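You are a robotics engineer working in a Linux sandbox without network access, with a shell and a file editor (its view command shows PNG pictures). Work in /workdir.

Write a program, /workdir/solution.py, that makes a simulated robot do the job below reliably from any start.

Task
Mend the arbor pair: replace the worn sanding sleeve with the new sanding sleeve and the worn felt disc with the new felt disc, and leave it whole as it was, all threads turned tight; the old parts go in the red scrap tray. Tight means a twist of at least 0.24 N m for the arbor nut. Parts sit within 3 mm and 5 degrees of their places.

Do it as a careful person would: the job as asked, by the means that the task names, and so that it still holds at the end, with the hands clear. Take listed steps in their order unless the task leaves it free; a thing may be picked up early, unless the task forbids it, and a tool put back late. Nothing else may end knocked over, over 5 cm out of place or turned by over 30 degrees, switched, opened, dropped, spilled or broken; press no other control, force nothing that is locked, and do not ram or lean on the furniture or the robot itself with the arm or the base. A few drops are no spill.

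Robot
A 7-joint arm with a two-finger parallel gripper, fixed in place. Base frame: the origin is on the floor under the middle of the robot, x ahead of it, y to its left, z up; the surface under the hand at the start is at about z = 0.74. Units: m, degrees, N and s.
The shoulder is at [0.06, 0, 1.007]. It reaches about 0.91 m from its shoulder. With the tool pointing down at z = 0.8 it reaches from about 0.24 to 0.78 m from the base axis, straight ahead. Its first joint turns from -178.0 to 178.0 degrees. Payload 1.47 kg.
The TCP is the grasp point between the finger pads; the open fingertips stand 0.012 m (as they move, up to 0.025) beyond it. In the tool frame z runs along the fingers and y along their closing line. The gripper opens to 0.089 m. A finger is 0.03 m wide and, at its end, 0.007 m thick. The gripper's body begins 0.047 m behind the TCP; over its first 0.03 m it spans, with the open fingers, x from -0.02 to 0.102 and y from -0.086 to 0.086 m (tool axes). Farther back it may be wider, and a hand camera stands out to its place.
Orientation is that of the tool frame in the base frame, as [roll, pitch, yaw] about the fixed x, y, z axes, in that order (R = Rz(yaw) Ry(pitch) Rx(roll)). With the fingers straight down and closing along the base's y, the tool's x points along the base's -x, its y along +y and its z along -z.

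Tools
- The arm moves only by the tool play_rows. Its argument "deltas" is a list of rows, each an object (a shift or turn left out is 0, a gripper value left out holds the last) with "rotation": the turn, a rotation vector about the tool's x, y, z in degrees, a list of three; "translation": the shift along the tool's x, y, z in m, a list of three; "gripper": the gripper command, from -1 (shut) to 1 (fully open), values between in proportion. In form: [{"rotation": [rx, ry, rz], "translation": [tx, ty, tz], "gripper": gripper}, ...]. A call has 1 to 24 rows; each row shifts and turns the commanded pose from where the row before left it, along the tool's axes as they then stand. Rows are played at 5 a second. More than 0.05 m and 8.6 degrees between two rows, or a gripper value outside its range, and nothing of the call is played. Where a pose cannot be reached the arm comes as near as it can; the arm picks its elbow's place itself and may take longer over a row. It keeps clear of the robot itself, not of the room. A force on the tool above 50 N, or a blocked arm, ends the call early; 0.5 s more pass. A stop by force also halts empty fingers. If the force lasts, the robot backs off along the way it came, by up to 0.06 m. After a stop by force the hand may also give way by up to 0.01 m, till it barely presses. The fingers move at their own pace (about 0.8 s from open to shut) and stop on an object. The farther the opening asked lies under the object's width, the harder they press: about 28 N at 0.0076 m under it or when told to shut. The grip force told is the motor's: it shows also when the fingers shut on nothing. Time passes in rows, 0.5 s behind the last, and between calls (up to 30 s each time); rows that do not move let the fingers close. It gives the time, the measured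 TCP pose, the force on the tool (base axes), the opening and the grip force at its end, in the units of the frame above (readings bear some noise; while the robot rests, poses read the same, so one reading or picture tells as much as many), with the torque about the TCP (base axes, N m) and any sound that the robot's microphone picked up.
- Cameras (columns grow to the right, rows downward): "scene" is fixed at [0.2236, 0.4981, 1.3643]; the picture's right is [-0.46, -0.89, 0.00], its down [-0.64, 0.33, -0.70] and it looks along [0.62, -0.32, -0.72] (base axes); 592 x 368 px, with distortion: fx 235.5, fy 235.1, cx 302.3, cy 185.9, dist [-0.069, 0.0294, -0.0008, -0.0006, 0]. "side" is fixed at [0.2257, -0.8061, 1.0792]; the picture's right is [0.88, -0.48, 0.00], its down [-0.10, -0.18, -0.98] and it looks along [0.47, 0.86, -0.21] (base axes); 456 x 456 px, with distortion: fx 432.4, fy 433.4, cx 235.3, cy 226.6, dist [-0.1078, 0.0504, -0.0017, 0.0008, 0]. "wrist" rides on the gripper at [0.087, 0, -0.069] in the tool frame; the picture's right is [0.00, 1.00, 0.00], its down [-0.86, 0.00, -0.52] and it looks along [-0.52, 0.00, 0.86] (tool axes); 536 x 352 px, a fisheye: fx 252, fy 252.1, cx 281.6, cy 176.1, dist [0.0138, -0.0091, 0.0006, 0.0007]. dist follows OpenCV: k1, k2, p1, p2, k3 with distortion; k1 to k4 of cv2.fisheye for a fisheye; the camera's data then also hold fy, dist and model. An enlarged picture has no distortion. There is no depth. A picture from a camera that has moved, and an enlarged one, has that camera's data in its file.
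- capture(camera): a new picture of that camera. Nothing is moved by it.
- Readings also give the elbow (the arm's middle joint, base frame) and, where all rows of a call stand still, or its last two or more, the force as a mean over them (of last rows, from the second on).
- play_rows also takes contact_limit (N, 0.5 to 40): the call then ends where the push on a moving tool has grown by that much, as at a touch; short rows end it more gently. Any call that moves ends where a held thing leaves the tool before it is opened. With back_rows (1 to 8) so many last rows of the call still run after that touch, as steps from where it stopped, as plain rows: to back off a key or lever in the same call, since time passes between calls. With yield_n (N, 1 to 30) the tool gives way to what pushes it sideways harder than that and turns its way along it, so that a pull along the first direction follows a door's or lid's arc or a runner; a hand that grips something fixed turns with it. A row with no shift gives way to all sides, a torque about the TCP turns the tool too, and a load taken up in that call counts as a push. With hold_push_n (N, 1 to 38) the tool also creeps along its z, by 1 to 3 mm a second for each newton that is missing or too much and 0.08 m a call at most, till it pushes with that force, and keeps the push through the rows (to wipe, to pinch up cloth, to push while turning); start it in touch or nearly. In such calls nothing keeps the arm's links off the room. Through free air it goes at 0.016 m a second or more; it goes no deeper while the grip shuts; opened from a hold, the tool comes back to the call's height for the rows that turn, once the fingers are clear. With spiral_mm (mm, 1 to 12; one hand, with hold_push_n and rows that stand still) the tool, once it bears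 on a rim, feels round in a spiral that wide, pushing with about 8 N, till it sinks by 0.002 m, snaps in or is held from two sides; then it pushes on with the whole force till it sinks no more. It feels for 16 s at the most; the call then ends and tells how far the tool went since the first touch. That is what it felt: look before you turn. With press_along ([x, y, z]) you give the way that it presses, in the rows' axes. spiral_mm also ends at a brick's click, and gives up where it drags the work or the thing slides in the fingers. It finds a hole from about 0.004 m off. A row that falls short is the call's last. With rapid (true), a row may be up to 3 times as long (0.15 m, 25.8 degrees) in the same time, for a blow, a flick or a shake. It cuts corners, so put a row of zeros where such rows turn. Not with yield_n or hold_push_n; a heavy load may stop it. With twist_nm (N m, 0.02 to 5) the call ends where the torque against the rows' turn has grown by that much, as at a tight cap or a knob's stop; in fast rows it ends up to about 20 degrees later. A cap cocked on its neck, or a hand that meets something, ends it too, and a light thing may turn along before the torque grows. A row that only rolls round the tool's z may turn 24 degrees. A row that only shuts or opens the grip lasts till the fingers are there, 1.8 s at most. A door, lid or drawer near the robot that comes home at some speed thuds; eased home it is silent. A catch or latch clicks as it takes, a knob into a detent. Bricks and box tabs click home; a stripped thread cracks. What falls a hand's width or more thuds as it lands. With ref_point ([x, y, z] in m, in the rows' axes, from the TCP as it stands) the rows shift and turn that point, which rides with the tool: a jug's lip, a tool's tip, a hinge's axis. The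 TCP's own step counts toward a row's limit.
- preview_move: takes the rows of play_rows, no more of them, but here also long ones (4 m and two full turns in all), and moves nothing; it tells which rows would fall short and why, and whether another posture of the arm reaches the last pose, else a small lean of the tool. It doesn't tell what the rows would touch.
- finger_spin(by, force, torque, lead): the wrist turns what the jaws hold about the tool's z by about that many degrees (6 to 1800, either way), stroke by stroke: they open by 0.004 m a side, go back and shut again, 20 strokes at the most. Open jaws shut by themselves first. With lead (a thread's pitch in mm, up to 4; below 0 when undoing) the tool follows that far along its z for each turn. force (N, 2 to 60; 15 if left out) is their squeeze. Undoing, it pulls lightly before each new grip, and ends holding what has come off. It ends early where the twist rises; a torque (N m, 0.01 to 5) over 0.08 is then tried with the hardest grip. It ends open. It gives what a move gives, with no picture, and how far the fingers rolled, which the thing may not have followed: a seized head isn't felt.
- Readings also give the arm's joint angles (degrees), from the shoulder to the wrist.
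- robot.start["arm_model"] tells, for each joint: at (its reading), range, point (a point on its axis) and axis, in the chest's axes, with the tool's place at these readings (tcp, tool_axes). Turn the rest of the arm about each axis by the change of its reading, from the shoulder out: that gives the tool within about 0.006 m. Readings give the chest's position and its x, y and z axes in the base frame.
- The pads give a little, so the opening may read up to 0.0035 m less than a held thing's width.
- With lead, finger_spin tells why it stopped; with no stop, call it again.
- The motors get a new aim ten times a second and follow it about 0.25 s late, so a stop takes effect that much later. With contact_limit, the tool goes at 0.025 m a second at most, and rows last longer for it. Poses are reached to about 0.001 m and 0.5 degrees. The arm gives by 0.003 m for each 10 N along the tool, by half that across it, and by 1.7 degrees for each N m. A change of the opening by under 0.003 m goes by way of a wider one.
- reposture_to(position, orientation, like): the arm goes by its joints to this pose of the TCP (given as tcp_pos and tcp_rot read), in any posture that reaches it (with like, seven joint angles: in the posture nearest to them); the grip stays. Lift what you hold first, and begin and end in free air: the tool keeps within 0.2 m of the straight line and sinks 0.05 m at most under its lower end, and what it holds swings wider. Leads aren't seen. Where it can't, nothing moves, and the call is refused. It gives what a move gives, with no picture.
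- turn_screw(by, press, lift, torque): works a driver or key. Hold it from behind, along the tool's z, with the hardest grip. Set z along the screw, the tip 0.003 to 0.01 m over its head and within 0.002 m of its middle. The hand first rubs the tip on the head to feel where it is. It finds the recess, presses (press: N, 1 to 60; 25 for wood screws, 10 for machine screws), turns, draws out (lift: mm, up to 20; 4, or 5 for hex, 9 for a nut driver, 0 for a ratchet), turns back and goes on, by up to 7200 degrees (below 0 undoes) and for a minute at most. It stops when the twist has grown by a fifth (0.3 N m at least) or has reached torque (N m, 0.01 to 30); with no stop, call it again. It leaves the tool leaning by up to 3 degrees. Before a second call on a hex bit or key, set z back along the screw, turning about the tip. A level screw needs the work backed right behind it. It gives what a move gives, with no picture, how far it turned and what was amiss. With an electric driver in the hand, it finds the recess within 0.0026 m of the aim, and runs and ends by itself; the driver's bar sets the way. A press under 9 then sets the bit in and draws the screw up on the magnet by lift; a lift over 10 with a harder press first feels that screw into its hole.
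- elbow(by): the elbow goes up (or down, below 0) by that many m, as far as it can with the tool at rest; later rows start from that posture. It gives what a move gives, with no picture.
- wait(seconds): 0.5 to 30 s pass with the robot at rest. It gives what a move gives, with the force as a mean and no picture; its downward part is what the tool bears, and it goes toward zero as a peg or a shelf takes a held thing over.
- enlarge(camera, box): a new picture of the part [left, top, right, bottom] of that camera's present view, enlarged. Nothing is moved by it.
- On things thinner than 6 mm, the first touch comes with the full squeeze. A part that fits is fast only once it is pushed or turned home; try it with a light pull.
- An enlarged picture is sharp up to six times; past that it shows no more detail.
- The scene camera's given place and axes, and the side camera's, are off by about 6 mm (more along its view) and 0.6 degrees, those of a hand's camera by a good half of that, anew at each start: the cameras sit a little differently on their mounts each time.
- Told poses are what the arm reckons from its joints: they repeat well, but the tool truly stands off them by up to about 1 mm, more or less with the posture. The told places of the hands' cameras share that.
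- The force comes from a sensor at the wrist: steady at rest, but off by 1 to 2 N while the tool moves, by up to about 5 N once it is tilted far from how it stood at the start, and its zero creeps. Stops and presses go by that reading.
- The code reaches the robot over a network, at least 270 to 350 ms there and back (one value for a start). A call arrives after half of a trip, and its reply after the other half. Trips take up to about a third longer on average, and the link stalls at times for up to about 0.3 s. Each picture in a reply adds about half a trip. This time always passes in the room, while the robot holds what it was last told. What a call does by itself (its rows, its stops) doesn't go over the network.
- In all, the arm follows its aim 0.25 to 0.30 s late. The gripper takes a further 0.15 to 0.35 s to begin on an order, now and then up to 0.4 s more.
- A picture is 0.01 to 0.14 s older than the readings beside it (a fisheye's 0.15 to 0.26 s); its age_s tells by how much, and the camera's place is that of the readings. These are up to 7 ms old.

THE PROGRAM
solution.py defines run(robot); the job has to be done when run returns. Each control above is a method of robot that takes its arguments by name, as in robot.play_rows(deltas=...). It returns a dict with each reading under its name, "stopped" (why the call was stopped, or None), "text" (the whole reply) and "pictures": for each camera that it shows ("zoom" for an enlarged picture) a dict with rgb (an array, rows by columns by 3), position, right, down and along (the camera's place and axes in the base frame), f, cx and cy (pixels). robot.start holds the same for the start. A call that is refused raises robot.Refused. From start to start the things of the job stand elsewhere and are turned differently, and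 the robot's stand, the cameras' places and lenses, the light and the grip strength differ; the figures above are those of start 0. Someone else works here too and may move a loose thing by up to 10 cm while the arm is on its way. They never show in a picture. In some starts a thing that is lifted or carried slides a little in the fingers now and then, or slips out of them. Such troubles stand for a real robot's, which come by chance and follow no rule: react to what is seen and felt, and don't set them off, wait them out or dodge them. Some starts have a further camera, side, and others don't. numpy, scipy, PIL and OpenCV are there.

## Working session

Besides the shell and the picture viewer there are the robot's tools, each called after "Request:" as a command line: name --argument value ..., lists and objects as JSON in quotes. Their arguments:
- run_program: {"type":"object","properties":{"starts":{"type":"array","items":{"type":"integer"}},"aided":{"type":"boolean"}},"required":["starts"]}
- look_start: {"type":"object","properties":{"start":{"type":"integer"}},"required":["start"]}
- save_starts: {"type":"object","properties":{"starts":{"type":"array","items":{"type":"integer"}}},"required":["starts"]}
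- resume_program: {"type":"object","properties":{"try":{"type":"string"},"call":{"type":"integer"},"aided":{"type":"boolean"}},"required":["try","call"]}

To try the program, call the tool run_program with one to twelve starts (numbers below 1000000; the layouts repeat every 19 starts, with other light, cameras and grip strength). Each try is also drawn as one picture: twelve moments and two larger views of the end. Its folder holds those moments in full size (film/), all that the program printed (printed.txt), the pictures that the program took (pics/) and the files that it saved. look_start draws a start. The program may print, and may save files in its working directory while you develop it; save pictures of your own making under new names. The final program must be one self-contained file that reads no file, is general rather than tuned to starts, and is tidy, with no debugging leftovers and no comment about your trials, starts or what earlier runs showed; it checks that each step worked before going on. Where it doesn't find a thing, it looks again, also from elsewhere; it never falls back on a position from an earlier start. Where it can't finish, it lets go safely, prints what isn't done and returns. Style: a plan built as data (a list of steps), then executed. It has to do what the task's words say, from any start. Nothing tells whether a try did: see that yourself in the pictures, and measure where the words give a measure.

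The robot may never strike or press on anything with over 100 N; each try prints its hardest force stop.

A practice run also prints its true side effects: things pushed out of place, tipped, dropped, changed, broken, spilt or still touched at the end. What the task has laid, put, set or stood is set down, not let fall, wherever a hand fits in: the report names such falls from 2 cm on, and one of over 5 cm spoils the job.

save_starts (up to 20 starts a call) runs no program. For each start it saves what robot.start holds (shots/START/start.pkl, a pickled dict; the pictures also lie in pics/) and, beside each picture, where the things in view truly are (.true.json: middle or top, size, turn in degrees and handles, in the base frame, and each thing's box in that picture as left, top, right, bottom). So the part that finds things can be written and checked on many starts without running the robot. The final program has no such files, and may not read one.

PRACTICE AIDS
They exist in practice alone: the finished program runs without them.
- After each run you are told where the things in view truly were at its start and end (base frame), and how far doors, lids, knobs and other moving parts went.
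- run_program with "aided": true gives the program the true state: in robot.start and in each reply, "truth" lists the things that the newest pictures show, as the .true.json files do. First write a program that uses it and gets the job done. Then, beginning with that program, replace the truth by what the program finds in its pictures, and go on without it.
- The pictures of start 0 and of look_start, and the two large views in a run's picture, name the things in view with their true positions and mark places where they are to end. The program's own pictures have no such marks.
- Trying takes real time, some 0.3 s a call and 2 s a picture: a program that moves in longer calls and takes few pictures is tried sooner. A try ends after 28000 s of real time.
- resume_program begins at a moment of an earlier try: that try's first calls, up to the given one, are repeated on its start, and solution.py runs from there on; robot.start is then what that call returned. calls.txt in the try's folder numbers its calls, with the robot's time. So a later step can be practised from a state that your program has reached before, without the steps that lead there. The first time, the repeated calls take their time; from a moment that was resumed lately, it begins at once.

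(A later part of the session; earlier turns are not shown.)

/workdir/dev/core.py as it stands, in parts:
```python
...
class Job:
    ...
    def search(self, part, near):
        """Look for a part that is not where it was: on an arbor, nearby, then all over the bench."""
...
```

Request:
run_program --starts '[4,7,15,1,6,8,9,10,11,12,13,14]' --aided true

```text
start 4: the program ran to its end; ended at 1224 s after 562 calls; force stops 0; side effects: none; picture: runs/014_start4/film.png
truly, at the start (base frame, m): new sanding sleeve middle [0.686, -0.426, 0.759], turned 177.0 degrees; new felt disc middle [0.587, -0.475, 0.748], turned 9.0 degrees; waxed felt disc middle [0.389, -0.545, 0.804], turned -135.0 degrees; flange middle [0.488, -0.446, 0.81], turned -135.0 degrees; brass spacer middle [0.488, -0.446, 0.82], turned -135.0 degrees; flange middle [0.389, -0.545, 0.816], turned -135.0 degrees; arbor nut middle [0.488, -0.446, 0.833], turned -135.0 degrees; arbor nut middle [0.389, -0.545, 0.827], turned -135.0 degrees; worn sanding sleeve middle [0.488, -0.446, 0.787], turned -135.0 degrees; worn felt disc middle [0.389, -0.545, 0.776], turned -135.0 degrees; arbor scrap top [0.275, -0.669, 0.744], turned -119.0 degrees; red scrap tray middle [0.275, -0.669, 0.76], turned -119.0 degrees
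truly, at the end (base frame, m): new sanding sleeve middle [0.488, -0.446, 0.787], turned -125.0 degrees; new felt disc middle [0.389, -0.545, 0.776], turned -75.0 degrees; waxed felt disc middle [0.389, -0.545, 0.804], turned -135.0 degrees; flange middle [0.488, -0.446, 0.81], turned -149.0 degrees; brass spacer middle [0.488, -0.446, 0.82], turned -138.0 degrees; flange middle [0.388, -0.545, 0.816], turned -135.0 degrees; arbor nut middle [0.488, -0.446, 0.833], turned -144.0 degrees; arbor nut middle [0.389, -0.545, 0.827], turned 123.0 degrees; worn sanding sleeve middle [0.295, -0.628, 0.763], turned -119.0 degrees; worn felt disc middle [0.266, -0.68, 0.752], turned -123.0 degrees; arbor scrap top [0.275, -0.669, 0.744], turned -119.0 degrees; red scrap tray middle [0.275, -0.669, 0.76], turned -119.0 degrees
Trying again: the new sanding sleeve needs a new grip.
The nut is tight, at 0.48 N m.
The nut is tight, at 0.50 N m.
Both arbors are mended and tight, and the old parts are in the scrap tray.

start 7: the program ran to its end; ended at 1245 s after 566 calls; force stops 0; side effects: none; picture: runs/014_start7/film.png
truly, at the start (base frame, m): new sanding sleeve middle [0.571, -0.432, 0.759], turned -81.0 degrees; new felt disc middle [0.362, -0.46, 0.748], turned 47.0 degrees; waxed felt disc middle [0.353, -0.58, 0.804], turned -135.0 degrees; flange middle [0.452, -0.481, 0.81], turned -135.0 degrees; brass spacer middle [0.452, -0.481, 0.82], turned -135.0 degrees; flange middle [0.353, -0.58, 0.816], turned -135.0 degrees; brass spacer middle [0.353, -0.58, 0.79], turned -135.0 degrees; arbor nut middle [0.452, -0.481, 0.833], turned -135.0 degrees; arbor nut middle [0.353, -0.58, 0.827], turned -135.0 degrees; worn sanding sleeve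 middle [0.452, -0.481, 0.787], turned -135.0 degrees; worn felt disc middle [0.353, -0.58, 0.776], turned -135.0 degrees; arbor scrap top [0.203, -0.68, 0.744], turned -127.0 degrees
truly, at the end (base frame, m): new sanding sleeve middle [0.452, -0.481, 0.787], turned -146.0 degrees; new felt disc middle [0.354, -0.581, 0.776], turned 119.0 degrees; waxed felt disc middle [0.354, -0.58, 0.804], turned -129.0 degrees; flange middle [0.452, -0.481, 0.81], turned -135.0 degrees; brass spacer middle [0.452, -0.481, 0.82], turned -136.0 degrees; flange middle [0.354, -0.58, 0.816], turned -135.0 degrees; brass spacer middle [0.353, -0.581, 0.79], turned -54.0 degrees; arbor nut middle [0.452, -0.481, 0.833], turned 100.0 degrees; arbor nut middle [0.353, -0.58, 0.827], turned -93.0 degrees; worn sanding sleeve middle [0.232, -0.642, 0.763], turned -125.0 degrees; worn felt disc middle [0.197, -0.689, 0.752], turned -148.0 degrees; arbor scrap top [0.203, -0.68, 0.744], turned -127.0 degrees; red scrap tray middle [0.203, -0.68, 0.76], turned -127.0 degrees
The nut is tight, at 0.39 N m.
Trying again: the brass spacer slipped out of the fingers.
The nut is tight, at 0.39 N m.
Both arbors are mended and tight, and the old parts are in the scrap tray.

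start 15: the program ran to its end; ended at 1284 s after 586 calls; force stops 0; side effects: none; picture: runs/014_start15/film.png
truly, at the start (base frame, m): new sanding sleeve middle [0.728, -0.388, 0.759], turned -171.0 degrees; new felt disc middle [0.528, -0.31, 0.748], turned -40.0 degrees; waxed felt disc middle [0.424, -0.58, 0.804], turned -135.0 degrees; flange middle [0.523, -0.481, 0.81], turned -135.0 degrees; brass spacer middle [0.523, -0.481, 0.82], turned -135.0 degrees; flange middle [0.424, -0.58, 0.816], turned -135.0 degrees; arbor nut middle [0.523, -0.481, 0.833], turned -135.0 degrees; arbor nut middle [0.424, -0.58, 0.827], turned -135.0 degrees; worn sanding sleeve middle [0.523, -0.481, 0.787], turned -135.0 degrees; worn felt disc middle [0.424, -0.58, 0.776], turned -135.0 degrees; arbor scrap top [0.224, -0.709, 0.744], turned -104.0 degrees
truly, at the end (base frame, m): new sanding sleeve middle [0.523, -0.481, 0.787], turned -118.0 degrees; new felt disc middle [0.424, -0.58, 0.776], turned -61.0 degrees; waxed felt disc middle [0.424, -0.58, 0.804], turned -135.0 degrees; flange middle [0.523, -0.482, 0.81], turned -138.0 degrees; brass spacer middle [0.523, -0.482, 0.82], turned -140.0 degrees; flange middle [0.424, -0.58, 0.816], turned -135.0 degrees; arbor nut middle [0.523, -0.481, 0.833], turned -143.0 degrees; arbor nut middle [0.424, -0.58, 0.827], turned 134.0 degrees; worn sanding sleeve middle [0.238, -0.665, 0.763], turned -105.0 degrees; worn felt disc middle [0.219, -0.737, 0.752], turned -68.0 degrees; arbor scrap top [0.224, -0.709, 0.744], turned -104.0 degrees; red scrap tray middle [0.224, -0.709, 0.76], turned -104.0 degrees
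Trying again: the new sanding sleeve needs a new grip.
The nut is tight, at 0.51 N m.
Trying again: the arbor nut slipped out of the fingers.
The nut is tight, at 0.41 N m.
Both arbors are mended and tight, and the old parts are in the scrap tray.

start 1: the program ran to its end; ended at 296 s after 131 calls; force stops 0; side effects: none; picture: runs/014_start1/film.png
truly, at the start (base frame, m): new sanding sleeve middle [0.408, 0.263, 0.759], turned -8.0 degrees; new felt disc middle [0.63, 0.085, 0.748], turned 84.0 degrees; waxed felt disc middle [0.56, -0.16, 0.804], turned -90.0 degrees; flange middle [0.56, -0.02, 0.81], turned -90.0 degrees; brass spacer middle [0.56, -0.02, 0.82], turned -90.0 degrees; flange middle [0.56, -0.16, 0.816], turned -90.0 degrees; brass spacer middle [0.56, -0.16, 0.79], turned -90.0 degrees; arbor nut middle [0.56, -0.02, 0.833], turned -90.0 degrees; arbor nut middle [0.56, -0.16, 0.827], turned -90.0 degrees; worn sanding sleeve middle [0.56, -0.02, 0.787], turned -90.0 degrees; worn felt disc middle [0.56, -0.16, 0.776], turned -90.0 degrees; arbor scrap top [0.468, -0.33, 0.744], turned -67.0 degrees
truly, at the end (base frame, m): new sanding sleeve middle [0.408, 0.263, 0.759], turned -8.0 degrees; new felt disc middle [0.63, 0.085, 0.748], turned 84.0 degrees; waxed felt disc middle [0.56, -0.16, 0.804], turned -90.0 degrees; flange middle [0.56, -0.02, 0.81], turned -90.0 degrees; brass spacer middle [0.56, -0.02, 0.82], turned -90.0 degrees; flange middle [0.56, -0.16, 0.816], turned -90.0 degrees; brass spacer middle [0.56, -0.16, 0.79], turned -90.0 degrees; arbor nut middle [0.56, -0.019, 0.842], turned -88.0 degrees; arbor nut middle [0.56, -0.16, 0.827], turned -90.0 degrees; worn sanding sleeve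 middle [0.56, -0.02, 0.787], turned -90.0 degrees; worn felt disc middle [0.56, -0.16, 0.776], turned -90.0 degrees; arbor scrap top [0.468, -0.33, 0.744], turned -67.0 degrees; leaflet middle [0.855, -0.102, 0.873], turned -91.0 degrees; red scrap tray middle [0.468, -0.33, 0.76], turned -67.0 degrees
Stopping: the nut does not come off. Not done: lay aside the arbor nut (sand arbor); lay aside the brass spacer (sand arbor); lay aside the flange (sand arbor); scrap the worn sanding sleeve (sand arbor); fit the new sanding sleeve (sand arbor); fit the flange (sand arbor); fit the brass spacer (sand arbor); screw on the arbor nut (sand arbor); tighten the arbor nut (sand arbor); lay aside the arbor nut (buff arbor); lay aside the flange (buff arbor); lay aside the waxed felt disc (buff arbor); lay aside the brass spacer (buff arbor); scrap the worn felt disc (buff arbor); fit the new felt disc (buff arbor); fit the brass spacer (buff arbor); fit the waxed felt disc (buff arbor); fit the flange (buff arbor); screw on the arbor nut (buff arbor); tighten the arbor nut (buff arbor).

start 6: the program ran to its end; ended at 1185 s after 547 calls; force stops 0; side effects: none; picture: runs/014_start6/film.png
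truly, at the start (base frame, m): new sanding sleeve middle [0.602, 0.21, 0.759], turned 13.0 degrees; new felt disc middle [0.743, 0.37, 0.748], turned -65.0 degrees; waxed felt disc middle [0.56, -0.06, 0.804], turned -90.0 degrees; flange middle [0.56, 0.08, 0.81], turned -90.0 degrees; brass spacer middle [0.56, 0.08, 0.82], turned -90.0 degrees; flange middle [0.56, -0.06, 0.816], turned -90.0 degrees; brass spacer middle [0.56, -0.06, 0.79], turned -90.0 degrees; arbor nut middle [0.56, 0.08, 0.833], turned -90.0 degrees; arbor nut middle [0.56, -0.06, 0.827], turned -90.0 degrees; worn sanding sleeve middle [0.56, 0.08, 0.787], turned -90.0 degrees; worn felt disc middle [0.56, -0.06, 0.776], turned -90.0 degrees; arbor scrap top [0.516, -0.251, 0.744], turned -89.0 degrees; red scrap tray middle [0.516, -0.251, 0.76], turned -89.0 degrees
truly, at the end (base frame, m): new sanding sleeve middle [0.56, 0.08, 0.787], turned 11.0 degrees; new felt disc middle [0.56, -0.059, 0.776], turned -165.0 degrees; waxed felt disc middle [0.56, -0.059, 0.804], turned -91.0 degrees; flange middle [0.56, 0.081, 0.81], turned -102.0 degrees; brass spacer middle [0.559, 0.08, 0.82], turned -91.0 degrees; flange middle [0.56, -0.06, 0.816], turned -90.0 degrees; brass spacer middle [0.56, -0.06, 0.79], turned -90.0 degrees; arbor nut middle [0.56, 0.08, 0.833], turned -114.0 degrees; arbor nut middle [0.56, -0.06, 0.827], turned -60.0 degrees; worn sanding sleeve middle [0.516, -0.297, 0.763], turned -103.0 degrees; worn felt disc middle [0.517, -0.227, 0.752], turned -116.0 degrees; arbor scrap top [0.516, -0.252, 0.744], turned -89.0 degrees; leaflet middle [0.761, -0.043, 0.873], turned -94.0 degrees; red scrap tray middle [0.516, -0.252, 0.76], turned -89.0 degrees
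The nut is tight, at 0.47 N m.
Trying again: the new felt disc needs a new grip.
The nut is tight, at 0.43 N m.
Both arbors are mended and tight, and the old parts are in the scrap tray.

start 8: the program ran to its end; ended at 1158 s after 539 calls; force stops 0; side effects: none; picture: runs/014_start8/film.png
truly, at the start (base frame, m): new sanding sleeve middle [0.587, 0.33, 0.759], turned -112.0 degrees; new felt disc middle [0.607, 0.2, 0.748], turned 24.0 degrees; waxed felt disc middle [0.56, -0.06, 0.804], turned -90.0 degrees; flange middle [0.56, 0.08, 0.81], turned -90.0 degrees; brass spacer middle [0.56, 0.08, 0.82], turned -90.0 degrees; flange middle [0.56, -0.06, 0.816], turned -90.0 degrees; brass spacer middle [0.56, -0.06, 0.79], turned -90.0 degrees; arbor nut middle [0.56, 0.08, 0.833], turned -90.0 degrees; arbor nut middle [0.56, -0.06, 0.827], turned -90.0 degrees; worn sanding sleeve middle [0.56, 0.08, 0.787], turned -90.0 degrees; worn felt disc middle [0.56, -0.06, 0.776], turned -90.0 degrees; arbor scrap top [0.623, -0.21, 0.744], turned -120.0 degrees
truly, at the end (base frame, m): new sanding sleeve middle [0.56, 0.08, 0.787], turned -145.0 degrees; new felt disc middle [0.56, -0.06, 0.776], turned -36.0 degrees; waxed felt disc middle [0.56, -0.06, 0.804], turned -90.0 degrees; flange middle [0.56, 0.081, 0.81], turned -94.0 degrees; brass spacer middle [0.56, 0.08, 0.82], turned -93.0 degrees; flange middle [0.56, -0.059, 0.816], turned -90.0 degrees; brass spacer middle [0.56, -0.059, 0.79], turned -90.0 degrees; arbor nut middle [0.56, 0.08, 0.833], turned 136.0 degrees; arbor nut middle [0.56, -0.06, 0.827], turned -61.0 degrees; worn sanding sleeve middle [0.599, -0.25, 0.763], turned -115.0 degrees; worn felt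 disc middle [0.638, -0.187, 0.752], turned -88.0 degrees; arbor scrap top [0.623, -0.21, 0.744], turned -120.0 degrees; red scrap tray middle [0.623, -0.21, 0.76], turned -120.0 degrees; leaflet middle [0.857, 0.013, 0.873], turned -90.0 degrees
The nut is tight, at 0.38 N m.
The nut is tight, at 0.44 N m.
Both arbors are mended and tight, and the old parts are in the scrap tray.

start 9: the program ran to its end; ended at 1297 s after 606 calls; force stops 0; side effects: none; picture: runs/014_start9/film.png
truly, at the start (base frame, m): new sanding sleeve middle [0.568, 0.247, 0.759], turned 141.0 degrees; new felt disc middle [0.447, 0.052, 0.748], turned -75.0 degrees; waxed felt disc middle [0.56, -0.06, 0.804], turned -90.0 degrees; flange middle [0.56, 0.08, 0.81], turned -90.0 degrees; brass spacer middle [0.56, 0.08, 0.82], turned -90.0 degrees; flange middle [0.56, -0.06, 0.816], turned -90.0 degrees; brass spacer middle [0.56, -0.06, 0.79], turned -90.0 degrees; arbor nut middle [0.56, 0.08, 0.833], turned -90.0 degrees; arbor nut middle [0.56, -0.06, 0.827], turned -90.0 degrees; worn sanding sleeve middle [0.56, 0.08, 0.787], turned -90.0 degrees; worn felt disc middle [0.56, -0.06, 0.776], turned -90.0 degrees; arbor scrap top [0.614, -0.225, 0.744], turned -83.0 degrees; red scrap tray middle [0.614, -0.225, 0.76], turned -83.0 degrees
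truly, at the end (base frame, m): new sanding sleeve middle [0.56, 0.081, 0.787], turned 114.0 degrees; new felt disc middle [0.561, -0.06, 0.776], turned -46.0 degrees; waxed felt disc middle [0.56, -0.059, 0.804], turned -90.0 degrees; flange middle [0.56, 0.08, 0.81], turned -94.0 degrees; brass spacer middle [0.56, 0.08, 0.82], turned -149.0 degrees; flange middle [0.56, -0.06, 0.816], turned -91.0 degrees; brass spacer middle [0.56, -0.06, 0.79], turned -100.0 degrees; arbor nut middle [0.56, 0.08, 0.833], turned 22.0 degrees; arbor nut middle [0.56, -0.06, 0.827], turned 179.0 degrees; worn sanding sleeve middle [0.624, -0.271, 0.763], turned -96.0 degrees; worn felt disc middle [0.615, -0.197, 0.752], turned -130.0 degrees; arbor scrap top [0.615, -0.226, 0.744], turned -83.0 degrees; red scrap tray middle [0.615, -0.226, 0.76], turned -83.0 degrees; leaflet middle [0.85, 0.027, 0.873], turned -94.0 degrees
Trying again: the brass spacer slipped out of the fingers.
Trying again: the brass spacer needs a new grip.
The nut is tight, at 0.47 N m.
Trying again: the brass spacer slipped out of the fingers.
The nut is tight, at 0.40 N m.
Both arbors are mended and tight, and the old parts are in the scrap tray.

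start 10: the program ran to its end; ended at 1233 s after 558 calls; force stops 0; side effects: none; picture: runs/014_start10/film.png
truly, at the start (base frame, m): new sanding sleeve middle [0.59, -0.303, 0.759], turned 171.0 degrees; new felt disc middle [0.574, -0.178, 0.748], turned -100.0 degrees; waxed felt disc middle [0.389, -0.474, 0.804], turned -135.0 degrees; flange middle [0.488, -0.375, 0.81], turned -135.0 degrees; brass spacer middle [0.488, -0.375, 0.82], turned -135.0 degrees; flange middle [0.389, -0.474, 0.816], turned -135.0 degrees; brass spacer middle [0.389, -0.474, 0.79], turned -135.0 degrees; arbor nut middle [0.488, -0.375, 0.833], turned -135.0 degrees; arbor nut middle [0.389, -0.474, 0.827], turned -135.0 degrees; worn sanding sleeve middle [0.488, -0.375, 0.787], turned -135.0 degrees; worn felt disc middle [0.389, -0.474, 0.776], turned -135.0 degrees; arbor scrap top [0.21, -0.555, 0.744], turned -109.0 degrees; red scrap tray middle [0.21, -0.555, 0.76], turned -109.0 degrees
truly, at the end (base frame, m): new sanding sleeve middle [0.488, -0.375, 0.787], turned 114.0 degrees; new felt disc middle [0.389, -0.474, 0.776], turned -126.0 degrees; waxed felt disc middle [0.389, -0.474, 0.804], turned -136.0 degrees; flange middle [0.488, -0.375, 0.81], turned -138.0 degrees; brass spacer middle [0.488, -0.375, 0.82], turned -102.0 degrees; flange middle [0.389, -0.474, 0.816], turned -135.0 degrees; brass spacer middle [0.389, -0.474, 0.79], turned -136.0 degrees; arbor nut middle [0.488, -0.375, 0.833], turned -140.0 degrees; arbor nut middle [0.389, -0.474, 0.827], turned 12.0 degrees; worn sanding sleeve middle [0.228, -0.513, 0.763], turned -116.0 degrees; worn felt disc middle [0.199, -0.58, 0.752], turned -146.0 degrees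; arbor scrap top [0.21, -0.555, 0.744], turned -109.0 degrees; red scrap tray middle [0.21, -0.555, 0.76], turned -109.0 degrees; leaflet middle [0.533, -0.639, 0.873], turned -135.0 degrees
The nut is tight, at 0.41 N m.
The nut is tight, at 0.50 N m.
Both arbors are mended and tight, and the old parts are in the scrap tray.

start 11: the program ran to its end; ended at 1159 s after 547 calls; force stops 0; side effects: none; picture: runs/014_start11/film.png
truly, at the start (base frame, m): new sanding sleeve middle [0.338, -0.357, 0.759], turned 50.0 degrees; new felt disc middle [0.586, -0.294, 0.748], turned 25.0 degrees; waxed felt disc middle [0.389, -0.474, 0.804], turned -135.0 degrees; flange middle [0.488, -0.375, 0.81], turned -135.0 degrees; brass spacer middle [0.488, -0.375, 0.82], turned -135.0 degrees; flange middle [0.389, -0.474, 0.816], turned -135.0 degrees; arbor nut middle [0.488, -0.375, 0.833], turned -135.0 degrees; arbor nut middle [0.389, -0.474, 0.827], turned -135.0 degrees; worn sanding sleeve middle [0.488, -0.375, 0.787], turned -135.0 degrees; worn felt disc middle [0.389, -0.474, 0.776], turned -135.0 degrees; arbor scrap top [0.251, -0.66, 0.744], turned -132.0 degrees
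truly, at the end (base frame, m): new sanding sleeve middle [0.488, -0.375, 0.787], turned 66.0 degrees; new felt disc middle [0.389, -0.473, 0.776], turned -51.0 degrees; waxed felt disc middle [0.389, -0.474, 0.804], turned -135.0 degrees; flange middle [0.488, -0.375, 0.81], turned -137.0 degrees; brass spacer middle [0.488, -0.375, 0.82], turned -144.0 degrees; flange middle [0.389, -0.474, 0.816], turned -128.0 degrees; arbor nut middle [0.488, -0.375, 0.833], turned -149.0 degrees; arbor nut middle [0.389, -0.474, 0.827], turned -105.0 degrees; worn sanding sleeve middle [0.281, -0.628, 0.763], turned -140.0 degrees; worn felt disc middle [0.233, -0.68, 0.752], turned -166.0 degrees; arbor scrap top [0.251, -0.661, 0.744], turned -132.0 degrees; red scrap tray middle [0.251, -0.661, 0.76], turned -132.0 degrees; leaflet middle [0.604, -0.642, 0.873], turned -137.0 degrees
The nut is tight, at 0.50 N m.
Trying again: the fingers did not close round the flange.
The nut is tight, at 0.39 N m.
Both arbors are mended and tight, and the old parts are in the scrap tray.

start 12: the program ran to its end; ended at 1212 s after 551 calls; force stops 0; side effects: none; picture: runs/014_start12/film.png
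truly, at the start (base frame, m): new sanding sleeve middle [0.747, 0.009, 0.759], turned -153.0 degrees; new felt disc middle [0.566, -0.018, 0.748], turned -109.0 degrees; waxed felt disc middle [0.56, -0.31, 0.804], turned -90.0 degrees; flange middle [0.56, -0.17, 0.81], turned -90.0 degrees; brass spacer middle [0.56, -0.17, 0.82], turned -90.0 degrees; flange middle [0.56, -0.31, 0.816], turned -90.0 degrees; arbor nut middle [0.56, -0.17, 0.833], turned -90.0 degrees; arbor nut middle [0.56, -0.31, 0.827], turned -90.0 degrees; worn sanding sleeve middle [0.56, -0.17, 0.787], turned -90.0 degrees; worn felt disc middle [0.56, -0.31, 0.776], turned -90.0 degrees; arbor scrap top [0.456, -0.483, 0.744], turned -68.0 degrees
truly, at the end (base frame, m): new sanding sleeve middle [0.561, -0.17, 0.787], turned 115.0 degrees; new felt disc middle [0.56, -0.309, 0.776], turned -107.0 degrees; waxed felt disc middle [0.56, -0.309, 0.804], turned -91.0 degrees; flange middle [0.56, -0.17, 0.81], turned -93.0 degrees; brass spacer middle [0.56, -0.17, 0.82], turned -93.0 degrees; flange middle [0.56, -0.31, 0.816], turned -84.0 degrees; arbor nut middle [0.56, -0.17, 0.833], turned -77.0 degrees; arbor nut middle [0.56, -0.31, 0.827], turned -30.0 degrees; worn sanding sleeve middle [0.475, -0.529, 0.763], turned -78.0 degrees; worn felt disc middle [0.442, -0.461, 0.752], turned 160.0 degrees; arbor scrap top [0.456, -0.483, 0.744], turned -68.0 degrees; red scrap tray middle [0.456, -0.483, 0.76], turned -68.0 degrees; leaflet middle [0.782, -0.306, 0.873], turned -95.0 degrees
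The nut is tight, at 0.46 N m.
Trying again: the brass spacer slipped out of the fingers.
The nut is tight, at 0.43 N m.
Both arbors are mended and tight, and the old parts are in the scrap tray.

start 13: the program ran to its end; ended at 1135 s after 524 calls; force stops 0; side effects: none; picture: runs/014_start13/film.png
truly, at the start (base frame, m): new sanding sleeve middle [0.409, 0.253, 0.759], turned 36.0 degrees; new felt disc middle [0.468, 0.351, 0.748], turned 71.0 degrees; waxed felt disc middle [0.56, -0.06, 0.804], turned -90.0 degrees; flange middle [0.56, 0.08, 0.81], turned -90.0 degrees; brass spacer middle [0.56, 0.08, 0.82], turned -90.0 degrees; flange middle [0.56, -0.06, 0.816], turned -90.0 degrees; brass spacer middle [0.56, -0.06, 0.79], turned -90.0 degrees; arbor nut middle [0.56, 0.08, 0.833], turned -90.0 degrees; arbor nut middle [0.56, -0.06, 0.827], turned -90.0 degrees; worn sanding sleeve middle [0.56, 0.08, 0.787], turned -90.0 degrees; worn felt disc middle [0.56, -0.06, 0.776], turned -90.0 degrees; arbor scrap top [0.482, -0.238, 0.744], turned -114.0 degrees; red scrap tray middle [0.482, -0.238, 0.76], turned -114.0 degrees
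truly, at the end (base frame, m): new sanding sleeve middle [0.56, 0.081, 0.787], turned 0.0 degrees; new felt disc middle [0.561, -0.06, 0.776], turned 30.0 degrees; waxed felt disc middle [0.56, -0.06, 0.804], turned -90.0 degrees; flange middle [0.56, 0.08, 0.81], turned -91.0 degrees; brass spacer middle [0.56, 0.081, 0.82], turned -100.0 degrees; flange middle [0.56, -0.06, 0.816], turned -100.0 degrees; brass spacer middle [0.56, -0.06, 0.79], turned -120.0 degrees; arbor nut middle [0.56, 0.08, 0.833], turned 127.0 degrees; arbor nut middle [0.56, -0.06, 0.827], turned -60.0 degrees; worn sanding sleeve middle [0.465, -0.28, 0.763], turned -125.0 degrees; worn felt disc middle [0.493, -0.214, 0.752], turned -117.0 degrees; arbor scrap top [0.483, -0.238, 0.744], turned -114.0 degrees; red scrap tray middle [0.483, -0.238, 0.76], turned -114.0 degrees; leaflet middle [0.811, -0.079, 0.873], turned -84.0 degrees
The nut is tight, at 0.56 N m.
The nut is tight, at 0.50 N m.
Both arbors are mended and tight, and the old parts are in the scrap tray.

start 14: the program ran to its end; ended at 1181 s after 539 calls; force stops 0; side effects: none; picture: runs/014_start14/film.png
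truly, at the start (base frame, m): new sanding sleeve middle [0.734, 0.057, 0.759], turned -169.0 degrees; new felt disc middle [0.383, 0.156, 0.748], turned -77.0 degrees; waxed felt disc middle [0.56, -0.31, 0.804], turned -90.0 degrees; flange middle [0.56, -0.17, 0.81], turned -90.0 degrees; brass spacer middle [0.56, -0.17, 0.82], turned -90.0 degrees; flange middle [0.56, -0.31, 0.816], turned -90.0 degrees; brass spacer middle [0.56, -0.31, 0.79], turned -90.0 degrees; arbor nut middle [0.56, -0.17, 0.833], turned -90.0 degrees; arbor nut middle [0.56, -0.31, 0.827], turned -90.0 degrees; worn sanding sleeve middle [0.56, -0.17, 0.787], turned -90.0 degrees; worn felt disc middle [0.56, -0.31, 0.776], turned -90.0 degrees; arbor scrap top [0.47, -0.476, 0.744], turned -110.0 degrees
truly, at the end (base frame, m): new sanding sleeve middle [0.56, -0.17, 0.787], turned 35.0 degrees; new felt disc middle [0.56, -0.31, 0.776], turned -102.0 degrees; waxed felt disc middle [0.56, -0.31, 0.804], turned -90.0 degrees; flange middle [0.56, -0.17, 0.81], turned -92.0 degrees; brass spacer middle [0.56, -0.17, 0.82], turned -93.0 degrees; flange middle [0.56, -0.31, 0.816], turned -90.0 degrees; brass spacer middle [0.56, -0.31, 0.79], turned -90.0 degrees; arbor nut middle [0.56, -0.17, 0.833], turned -72.0 degrees; arbor nut middle [0.56, -0.31, 0.827], turned -30.0 degrees; worn sanding sleeve middle [0.456, -0.518, 0.763], turned -123.0 degrees; worn felt disc middle [0.474, -0.463, 0.752], turned -138.0 degrees; arbor scrap top [0.47, -0.476, 0.744], turned -110.0 degrees; red scrap tray middle [0.47, -0.476, 0.76], turned -110.0 degrees; leaflet middle [0.843, -0.217, 0.873], turned -96.0 degrees
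The nut is tight, at 0.39 N m.
The nut is tight, at 0.40 N m.
Both arbors are mended and tight, and the old parts are in the scrap tray.
```

```bash
cd /workdir; grep STOCK runs/014_start1/ev.txt | cut -c1-170; awk '/> lay_aside/{f=1} f' runs/014_start1/ev.txt | grep -v "g0\.\|play 11   " | head -52 | cut -c1-200
```

```text
  13   21.7  STOCK table 0.74 grey [132.2 135.4 142. ] mount [0. 0. 0.] [0. 0. 0.] scores [0.84, 0.97, 0.83]
  13   21.7  STOCK [562.4 -20.3] new sanding sleeve [410.4 257.6 759. ] [0. 0. 1.]
  13   21.7  STOCK [ 560.2 -160.3] new felt disc [632.   88.9 748. ] [0. 0. 1.]
  31   65.6  STOCK table 0.7401 grey [132.2 135.4 142. ] mount [ 0.6  0.9 -3.8] [-1.  1.  0.] scores [0.84, 0.97, 0.83]
  31   65.6  STOCK [560.2 -19.8] new sanding sleeve [407.7 259.6 759.1] [0. 0. 1.]
  31   65.6  STOCK [ 560.2 -159.7] new felt disc [631.6  87.3 748.1] [0. 0. 1.]
  31   65.6 > lay_aside  arbor nut
  31   65.6  > take arbor nut
  33   71.1   . play 7   [560.4 -19.5 896.8] [179.9, 0.2, -90.0] F [0.1, -0.1, -0.2] Tz 0.0 w 0.0499 0.0 q7 85.3  
  33   71.1   > inspect arbor nut
  34   71.1    . enlarge {'box': [204, 106, 356, 258]}
  34   71.1   INSPECT arbor nut True [0.77] [560.1 -19.8 833.6] slant 0.0 err [0.1 0.2 0.6] tilt 0
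  34   71.1   > unscrew 
  34   71.1    > reach_round arbor nut 
  35   74.4     . play 9   [560.6 -19.2 875. ] [179.8, 0.0, -132.3] F [0.0, 0.4, 0.2] Tz 0.0 w 0.0499 0.1 q7 126.5  
  36   77.1     . play 9 {'contact_limit': 6}  [560.6 -19.8 854. ] [179.8, 0.0, -132.3] F [0.1, 0.1, -0.1] Tz 0.0 w 0.0499 0.0 q7 125.8  
  37   79.4    . play 1  g-1.00 [560.4 -19.6 854.2] [179.8, 0.0, -132.3] F [-2.0, 1.0, 1.1] Tz -0.02 w 0.0332 28.2 q7 125.8  
  38   82.3    . play 10   [560.1 -20.6 855.3] [179.9, 0.1, 107.8] F [-3.3, -0.8, 0.7] Tz -0.03 w 0.0332 28.1 q7 -107.4  
  41   88.5    . play 1  g-1.00 [560.4 -19.6 855.1] [-179.9, 0.1, -132.4] F [-1.2, 0.8, 1.3] Tz 0.0 w 0.0332 28.0 q7 126.2  
  42   91.3    . play 10   [559.8 -20.4 856.2] [-179.8, -0.1, 107.9] F [-2.9, -1.2, 1.3] Tz -0.03 w 0.0332 27.9 q7 -107.7  
  45   97.9    . play 1  g-1.00 [560.  -19.7 856.3] [180.0, 0.2, -132.2] F [0.0, 0.1, 0.3] Tz -0.01 w 0.0332 27.2 q7 125.9  
  46  100.8    . play 10   [560.  -20.3 857.3] [-179.9, 0.1, 108.0] F [-2.7, -1.2, 1.2] Tz -0.04 w 0.0332 27.5 q7 -107.5  
  49  107.4    . play 1  g-1.00 [560.2 -19.4 857.2] [180.0, 0.2, -132.5] F [-0.1, 0.4, 0.9] Tz -0.02 w 0.0328 27.8 q7 126.3  
  50  110.2    . play 10   [559.9 -20.3 858.2] [-179.9, 0.1, 107.9] F [-3.0, -1.2, 1.0] Tz -0.03 w 0.0328 28.2 q7 -107.5  
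  53  117.1    . play 1  g-1.00 [560.2 -19.4 858. ] [179.9, 0.2, -132.3] F [-0.9, 0.7, 0.3] Tz -0.01 w 0.0328 28.0 q7 126.1  
  54  119.9    . play 10   [560.2 -20.5 858.8] [-179.9, 0.0, 107.6] F [-2.6, -1.0, 1.3] Tz -0.01 w 0.0328 27.4 q7 -107.4  
  57  126.5    . play 1  g-1.00 [560.4 -19.4 859.4] [179.8, 0.1, -132.5] F [-1.4, 1.0, 0.5] Tz -0.02 w 0.0328 27.7 q7 126.4  
  58  129.4    . play 10   [560.  -20.4 860.2] [-180.0, 0.1, 107.8] F [-2.8, -0.9, 0.6] Tz -0.03 w 0.0328 27.3 q7 -107.6  
  61  136.1    . play 1  g-1.00 [560.3 -19.4 860.2] [179.9, 0.0, -132.5] F [-0.1, 0.1, 0.7] Tz 0.0 w 0.0328 28.0 q7 126.7  
  62  139.0    . play 10   [560.  -20.5 861. ] [180.0, 0.1, 107.5] F [-2.5, -1.5, 0.7] Tz -0.03 w 0.0328 27.6 q7 -107.4  
  65  145.5    . play 1  g-1.00 [560.2 -19.4 861.2] [-180.0, 0.1, -132.7] F [-0.6, 0.4, 0.7] Tz 0.0 w 0.0328 28.4 q7 126.9  
  66  148.4    . play 10   [560.  -20.3 862.2] [-179.9, 0.1, 107.8] F [-3.1, -1.8, 1.0] Tz -0.03 w 0.0328 27.9 q7 -107.5  
  69  155.0    . play 1  g-1.00 [560.3 -19.1 861.7] [180.0, 0.0, -132.4] F [0.3, 0.0, 0.2] Tz 0.01 w 0.0328 27.4 q7 126.7  
  70  157.9    . play 10   [560.3 -20.6 862.7] [-179.9, 0.1, 107.8] F [-2.2, -1.4, 1.1] Tz -0.04 w 0.0328 27.4 q7 -107.5  
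  70  157.9    > nut_holds
  71  159.7     . play 8 {'contact_limit': 3}  [560.3 -20.6 862.7] [-179.9, 0.1, 107.7] F [-0.8, -0.7, 0.5] Tz 0.03 w 0.0328 27.7 q7 -107.5 STOP stopped in row 5: the force on the tool changed by as m
  72  161.4     . play 4 {'contact_limit': 12}  [560.3 -20.6 862.7] [-180.0, 0.1, 107.6] F [-2.1, -3.1, 0.6] Tz 0.03 w 0.0328 27.5 q7 -107.5  
  72  161.4    HOLDS True
  75  168.4    . play 1  g-1.00 [560.7 -18.8 863. ] [-179.9, 0.1, -132.2] F [0.4, 0.0, 0.3] Tz 0.02 w 0.0328 27.9 q7 126.7  
  76  171.4    . play 10   [560.5 -21.1 863.4] [179.9, 0.1, 107.5] F [-0.5, -2.6, 0.4] Tz 0.0 w 0.0328 28.5 q7 -107.4  
  76  171.4    > nut_holds
  77  173.7     . play 8 {'contact_limit': 3}  [560.6 -20.7 866. ] [179.9, 0.2, 107.6] F [-0.5, -2.9, -0.2] Tz 0.0 w 0.0328 28.0 q7 -107.4 STOP stopped in row 7: the force on the tool changed by as mu
  78  175.6     . play 5 {'contact_limit': 12}  [560.4 -20.8 863.2] [-179.8, 0.0, 107.5] F [-0.5, -4.5, -0.6] Tz 0.01 w 0.0328 27.3 q7 -107.4  
  78  175.6    HOLDS True
  81  182.1    . play 1  g-1.00 [560.4 -18.5 863.6] [179.9, 0.2, -132.3] F [0.0, -0.6, 0.1] Tz 0.0 w 0.0328 28.1 q7 126.5  
  82  184.9    . play 10   [560.3 -20.9 864.7] [-179.8, 0.1, 107.9] F [0.7, -3.7, 0.3] Tz 0.0 w 0.0328 27.5 q7 -107.7  
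  82  184.9    > nut_holds
  83  186.9     . play 8 {'contact_limit': 3}  [560.3 -20.5 865.9] [-179.8, 0.2, 108.0] F [0.2, -2.6, -0.4] Tz 0.0 w 0.0328 28.4 q7 -107.6 STOP stopped in row 6: the force on the tool changed by as mu
  84  188.5     . play 4 {'contact_limit': 12}  [560.2 -21.  864.8] [179.8, -0.1, 107.5] F [-1.1, -4.5, 0.2] Tz 0.0 w 0.0328 27.4 q7 -107.7  
  84  188.5    HOLDS True
  87  195.3    . play 1  g-1.00 [561.  -18.5 864.5] [179.8, 0.6, -132.6] F [0.1, -0.4, 0.8] Tz 0.01 w 0.0328 28.0 q7 126.5  
  88  198.2    . play 10   [560.2 -21.5 865.2] [179.7, -0.2, 107.4] F [-1.1, -4.9, 0.3] Tz 0.0 w 0.0328 27.9 q7 -107.9  
  88  198.2    > nut_holds
  89  200.5     . play 8 {'contact_limit': 3}  [560.4 -20.9 867.2] [179.7, -0.2, 107.5] F [-0.6, -2.5, 0.1] Tz 0.0 w 0.0328 27.8 q7 -108.0 STOP stopped in row 7: the force on the tool changed by as mu
  90  202.2     . play 4 {'contact_limit': 12}  [560.6 -21.1 866. ] [180.0, 0.0, 107.6] F [-0.5, -4.3, 0.6] Tz 0.0 w 0.0328 27.5 q7 -107.8  
  90  202.2    HOLDS True
  93  209.3    . play 1  g-1.00 [560.6 -18.4 865.9] [179.8, 0.2, -132.5] F [0.0, -0.9, 0.8] Tz 0.0 w 0.0328 28.0 q7 126.8  
  94  212.2    . play 10   [560.7 -21.  866.5] [-179.8, -0.2, 107.6] F [0.0, -4.4, 0.2] Tz 0.01 w 0.0328 27.8 q7 -107.9  
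```

```bash
cd /workdir; grep -B16 -A8 "EXC take Lost('the fingers" runs/014_start11/ev.txt | cut -c1-190
```

```text
 438  934.1  INSPECT waxed felt disc True [0.72] [ 389.8 -473.8  804.6] slant 0.0 err [0.8 0.2 0.6] tilt 0
 438  934.1 > fit  flange
 438  934.1  > take flange
 438  934.1   CHOOSE [ 368.4 -306.2  764.9] turn 90 pitch 0.0 room 18.3
 439  936.1   . play 1  g0.49 [ 389.4 -473.4  871.8] [179.5, -0.1, -134.6] F [0.2, 0.0, -0.4] Tz -0.04 w 0.0659 0.0 q7 75.3  
 440  938.7   . play 8   [ 368.9 -306.   813.1] [-179.8, 0.0, -134.6] F [0.4, 0.0, -0.8] Tz -0.03 w 0.0659 0.1 q7 87.9  
 440  938.7   > inspect flange
 441  938.7    . enlarge {'box': [194, 90, 374, 270]}
 441  938.7   INSPECT flange True [0.78] [ 368.5 -306.4  744.3] slant 0.0 err [ 0.5 -0.4  0.3] tilt 0
 441  938.7   CHOOSE [ 368.5 -306.4  764.9] turn 90 pitch 0.0 room 18.1
 441  938.7   > reach_round flange 
 442  941.0    . play 4   [ 368.2 -306.5  782.2] [180.0, 0.0, -134.7] F [0.3, 0.0, -0.6] Tz -0.03 w 0.0659 0.1 q7 86.5  
 443  943.4    . play 8 {'contact_limit': 6}  [ 368.7 -307.1  765.2] [180.0, 0.0, -134.7] F [0.5, -0.1, -0.8] Tz -0.03 w 0.0659 0.0 q7 85.6  
 444  945.3   . play 1  g-1.00 [ 368.6 -307.1  765.2] [180.0, 0.0, -134.7] F [0.6, 0.0, -0.7] Tz -0.03 w 0.0 22.8 q7 85.6  
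 445  947.2   . play 1  g0.49 [ 368.6 -307.1  765.3] [180.0, 0.0, -134.7] F [0.5, 0.2, -0.8] Tz -0.03 w 0.0659 0.1 q7 85.6  
 446  949.6   . play 7   [ 368.5 -306.7  815.2] [-179.9, 0.0, -134.7] F [0.3, -0.2, -0.7] Tz -0.03 w 0.0659 0.0 q7 87.8  
 446  949.6   EXC take Lost('the fingers did not close round the flange')
 447  950.7  . play 1  g0.49 [ 368.5 -306.5  814.9] [180.0, 0.0, -134.7] F [0.2, -0.1, -0.8] Tz -0.03 w 0.0659 0.1 q7 87.8  
 447  950.7  > take flange
 447  950.7   CHOOSE [ 368.5 -306.4  764.9] turn 90 pitch 0.0 room 18.1
 448  952.4   . play 4   [ 368.5 -306.5  813.8] [180.0, 0.0, -134.7] F [0.3, -0.2, -0.7] Tz -0.04 w 0.0659 0.0 q7 87.8  
 448  952.4   > inspect flange
 449  952.4    . enlarge {'box': [194, 91, 372, 269]}
 449  952.4   INSPECT flange False [0.05, 0.05] [ 368.5 -306.4  744.3] slant 0.0 err [ 92.5 -15.4   0.3] tilt 0
 449  952.4   > search flange 
```

```bash
cd /workdir; python3 - <<'E'
import re,glob
for f in sorted(glob.glob('runs/014_*/ev.txt')):
    L=open(f).read().split('\n'); out=[]
    for i,l in enumerate(L):
        if '> nut_holds' in l:
            z=lambda s: float(re.search(r'\[\s*([-\d.]+)\s+([-\d.]+)\s+([-\d.]+)\s*\]',s).group(3))
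            j=i-1
            while '. play' not in L[j]: j-=1
            k=i
            while 'HOLDS' not in L[k]: k+=1
            out.append(('C' if 'hold_push' in L[j] else 'U')+L[k].split()[-1][0]+f'{z(L[i+1])-z(L[j]):.1f}')
    print(f[5:16],' '.join(out))
E
grep -h "lies on the row" runs/014_start1/ev.txt | head -1 | cut -c150-; grep -h "row's line" runs/014_start1/*.txt | head -1 | cut -c1-600
```

```text
014_start1/ UT0.0 UT2.6 UT1.2 UT2.0 UT1.6 UT1.7 UT1.3 UT1.9 UT1.8 UT1.9
014_start10 UT0.0 UT0.0 UT0.0 UF3.7 CT0.0 UT0.0 UT0.0 UT0.1 UT2.6 UT3.1 UF4.5 CT0.1
014_start11 UT0.0 UF4.1 CT0.0 UT0.0 UF4.0 CT0.0
014_start12 UT0.0 UF3.2 CT0.0 UT0.1 UT0.0 UF3.7 CT0.0
014_start13 UT0.0 UT2.0 UF2.5 CT0.0 UT0.0 UF3.7 CT0.0
014_start14 UT0.0 UT0.0 UF4.2 CT0.0 UT0.0 UT0.0 UF4.5 CT0.0
014_start15 UT0.0 UT0.0 UF4.2 CT0.0 UT0.0 UT0.0 UF3.4 UT0.0 UT0.0 UT1.0 UF4.0 CT0.0
014_start4/ UT0.0 UT0.0 UF3.5 CT0.0 UT0.1 UT0.0 UT0.0 UT1.2 UF3.7 CT0.0
014_start6/ UT0.0 UT0.0 UF3.4 CT0.0 UT0.0 UT0.0 UF4.1 CT0.0
014_start7/ UT0.0 UT0.0 UT1.8 UT1.4 UT2.0 UT2.1 UF3.5 CT0.1 UT0.0 UF4.1 CT0.0
014_start8/ UT0.0 UT2.9 UF4.2 CT-0.1 UT0.0 UT0.0 UF4.1 CT0.0
014_start9/ UT0.0 UT0.0 UT3.0 UT2.4 UF3.9 CT0.0 UT0.0 UT0.1 UT3.3 UF4.3 CT0.0
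d in row 3: the force on the tool changed by as much as was asked; the commanded pose now lies on the row's line, as far along as the tool got 
  29   61.8  . play 15 {'contact_limit': 2.5}  [ 560.3 -160.1  861.2] [-179.9, 0.0, -90.9] F [-0.1, -0.1, 0.4] Tz 0.01 w 0.0 22.6 q7 67.9 STOP stopped in row 3: the force on the tool changed by as much as was asked; the commanded pose now lies on the row's line, as far along as the tool got 
```

```bash
cd /workdir; for f in runs/014_start{7,9,12,15}/ev.txt runs/012_start{0,3,5,7}/ev.txt; do echo == $f; grep -B7 "EXC.*Slipped" $f | grep ". play" | tail -n 100 | awk '!s[$0]++' | sed 's/\[-*1[78][0-9.]*, [-0-9.]*, /[/; s/ Tz [-0-9.]*//; s/q7 [-0-9.]*//; s/  */ /g' | cut -c1-150; done 2>&1 | head -60
```

```text
== runs/014_start7/ev.txt
 427 946.4 . play 8 {'contact_limit': 6} [ 392.9 -366.4 766.5] [-137.9] F [-0.8, -0.1, -0.9] w 0.0464 0.0 
 428 948.9 . play 1 g-1.00 [ 393. -366.5 766.7] [-137.9] F [-0.7, 0.1, -0.7] w 0.03 27.8 
 429 951.8 . play 10 {'contact_limit': 10} [ 392.7 -366.4 796.6] [-137.9] F [-0.2, 0.2, -2.0] w 0.03 28.0 
 430 954.6 . play 12 [ 366.9 -534.3 875.5] [-135.8] F [-2.6, -0.5, -0.7] w 0.0 21.7 STOP stopped in row 10: the held thing left the tool; the commande
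== runs/014_start9/ev.txt
 192 411.3 . play 8 {'contact_limit': 6} [423.9 -45.9 766.7] [-97.4] F [0.6, 0.1, 0.1] w 0.0459 0.0 
 193 413.0 . play 1 g-1.00 [423.7 -45.9 766.6] [-97.1] F [0.9, -0.1, 0.5] w 0.03 27.7 
 194 415.9 . play 10 {'contact_limit': 10} [423.9 -46. 796.7] [-97.1] F [0.4, 0.3, -0.5] w 0.03 27.3 
 195 418.9 . play 11 [555.2 76.7 888. ] [-90.1] F [0.7, 0.5, -0.2] w 0.0 14.8 STOP stopped in row 11: the held thing left the tool; the commanded pose
 413 889.8 . play 5 [559.8 -60.3 830.8] [-90.1] F [-0.1, 0.8, 0.7] w 0.0459 0.1 
 414 892.2 . play 8 {'contact_limit': 6} [559.9 -60.2 811.1] [-90.1] F [0.1, 0.9, 0.8] w 0.0459 0.0 
 415 893.7 . play 1 g-1.00 [560. -60.7 811.2] [-90.1] F [-0.2, 1.1, 0.9] w 0.03 27.8 
 416 898.0 . play 17 {'contact_limit': 10} [560.1 -60.5 879.9] [-90.1] F [-0.1, 0.7, 0.4] w 0.0 21.0 STOP stopped in row 17: the held thing left the t
== runs/014_start12/ev.txt
 408 903.5 . play 8 {'contact_limit': 6} [ 428.2 -106.8 767. ] [-106.1] F [-0.8, -0.1, -0.4] w 0.0465 0.2 
 409 905.8 . play 1 g-1.00 [ 428.5 -106.9 767.2] [-106.1] F [-0.5, 0.2, -0.4] w 0.03 27.8 
 410 908.7 . play 10 {'contact_limit': 10} [ 428.8 -107. 797.6] [-106.1] F [-0.6, 0.6, -1.0] w 0.03 28.3 
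 411 911.2 . play 13 [ 510.6 -213.1 853.2] [-97.5] F [-1.8, -0.4, -0.4] w 0.0 21.0 STOP stopped in row 9: the held thing left the tool; the commanded 
== runs/014_start15/ev.txt
 329 726.2 . play 10 [ 423.3 -580.6 858.2] [52.0] F [-0.8, 0.6, 0.4] w 0.0326 27.4 
 330 728.7 . play 8 {'contact_limit': 3} [ 423.2 -580.8 861.6] [51.9] F [-0.6, 0.1, -0.5] w 0.0326 27.5 
 331 730.6 . play 5 {'contact_limit': 12} [ 423.3 -580.7 857.9] [51.9] F [-1.0, 0.7, -0.5] w 0.0326 27.5 
 332 733.3 . play 8 {'contact_limit': 10} [ 423.5 -581. 879.5] [51.9] F [-0.8, 0.6, 0.4] w 0.0 19.5 STOP stopped in row 8: the held thing left the too
== runs/012_start0/ev.txt
 436 1004.4 . play 5 [488.3 -61.3 786. ] [-98.2] F [0.2, 0.5, -0.3] w 0.0459 0.2 
 437 1007.0 . play 8 {'contact_limit': 6} [488.2 -61.7 766.3] [-98.2] F [0.2, 0.1, -0.2] w 0.0459 0.1 
 438 1009.3 . play 1 g-1.00 [488.4 -61.7 766.4] [-98.2] F [0.5, 0.2, -0.3] w 0.0299 27.4 
 439 1011.9 . play 10 {'contact_limit': 10} [488.2 -61.6 792.2] [-98.2] F [0.4, 0.3, -0.2] w 0.0 23.0 STOP stopped in row 9: the held thing left the t
== runs/012_start3/ev.txt
 358 752.8 . play 6 [ 423.2 -510.5 830.5] [-135.3] F [0.2, -0.1, 0.5] w 0.0459 0.1 
 359 755.2 . play 8 {'contact_limit': 6} [ 423.4 -510.2 810.5] [-135.3] F [-0.3, -0.3, 0.5] w 0.0459 0.0 
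 360 756.8 . play 1 g-1.00 [ 423.8 -509.9 810.5] [-135.2] F [-0.3, -0.3, 0.3] w 0.03 28.0 
 361 759.9 . play 17 {'contact_limit': 10} [ 423.6 -509.9 845.1] [-135.3] F [-0.7, 0.7, 0.7] w 0.0096 27.8 STOP stopped in row 11: the force on the to
== runs/012_start5/ev.txt
 104 233.9 . play 5 [559.5 79.1 859.5] [-90.1] F [0.0, 0.3, -0.4] w 0.0479 0.1 
 105 236.6 . play 8 {'contact_limit': 6} [559.3 78.7 839.9] [-90.1] F [0.0, 0.6, -0.4] w 0.0479 0.1 
 106 238.6 . play 1 g-1.00 [559.3 78.7 840.2] [-90.1] F [-0.1, 0.4, -0.1] w 0.0301 28.2 
 107 241.6 . play 12 {'contact_limit': 10} [559. 78.9 880.7] [-90.1] F [0.0, 0.6, -0.4] w 0.0 23.4 STOP stopped in row 11: the held thing left the too
== runs/012_start7/ev.txt
 100 228.2 . play 8 {'contact_limit': 6} [ 451.8 -480.6 840.7] [-135.2] F [-0.6, 0.1, 0.5] w 0.0483 0.1 
 101 230.0 . play 1 g-1.00 [ 451.9 -480.7 841.1] [-135.2] F [-0.3, 0.5, 0.8] w 0.03 27.4 
 102 233.3 . play 12 {'contact_limit': 10} [ 452.1 -480.6 884.7] [-135.2] F [0.0, 0.2, -0.6] w 0.03 27.4 
 103 236.3 . play 10 [ 508.1 -345.9 798.4] [-127.5] F [-0.4, -0.2, 0.0] w 0.0 22.6 
```

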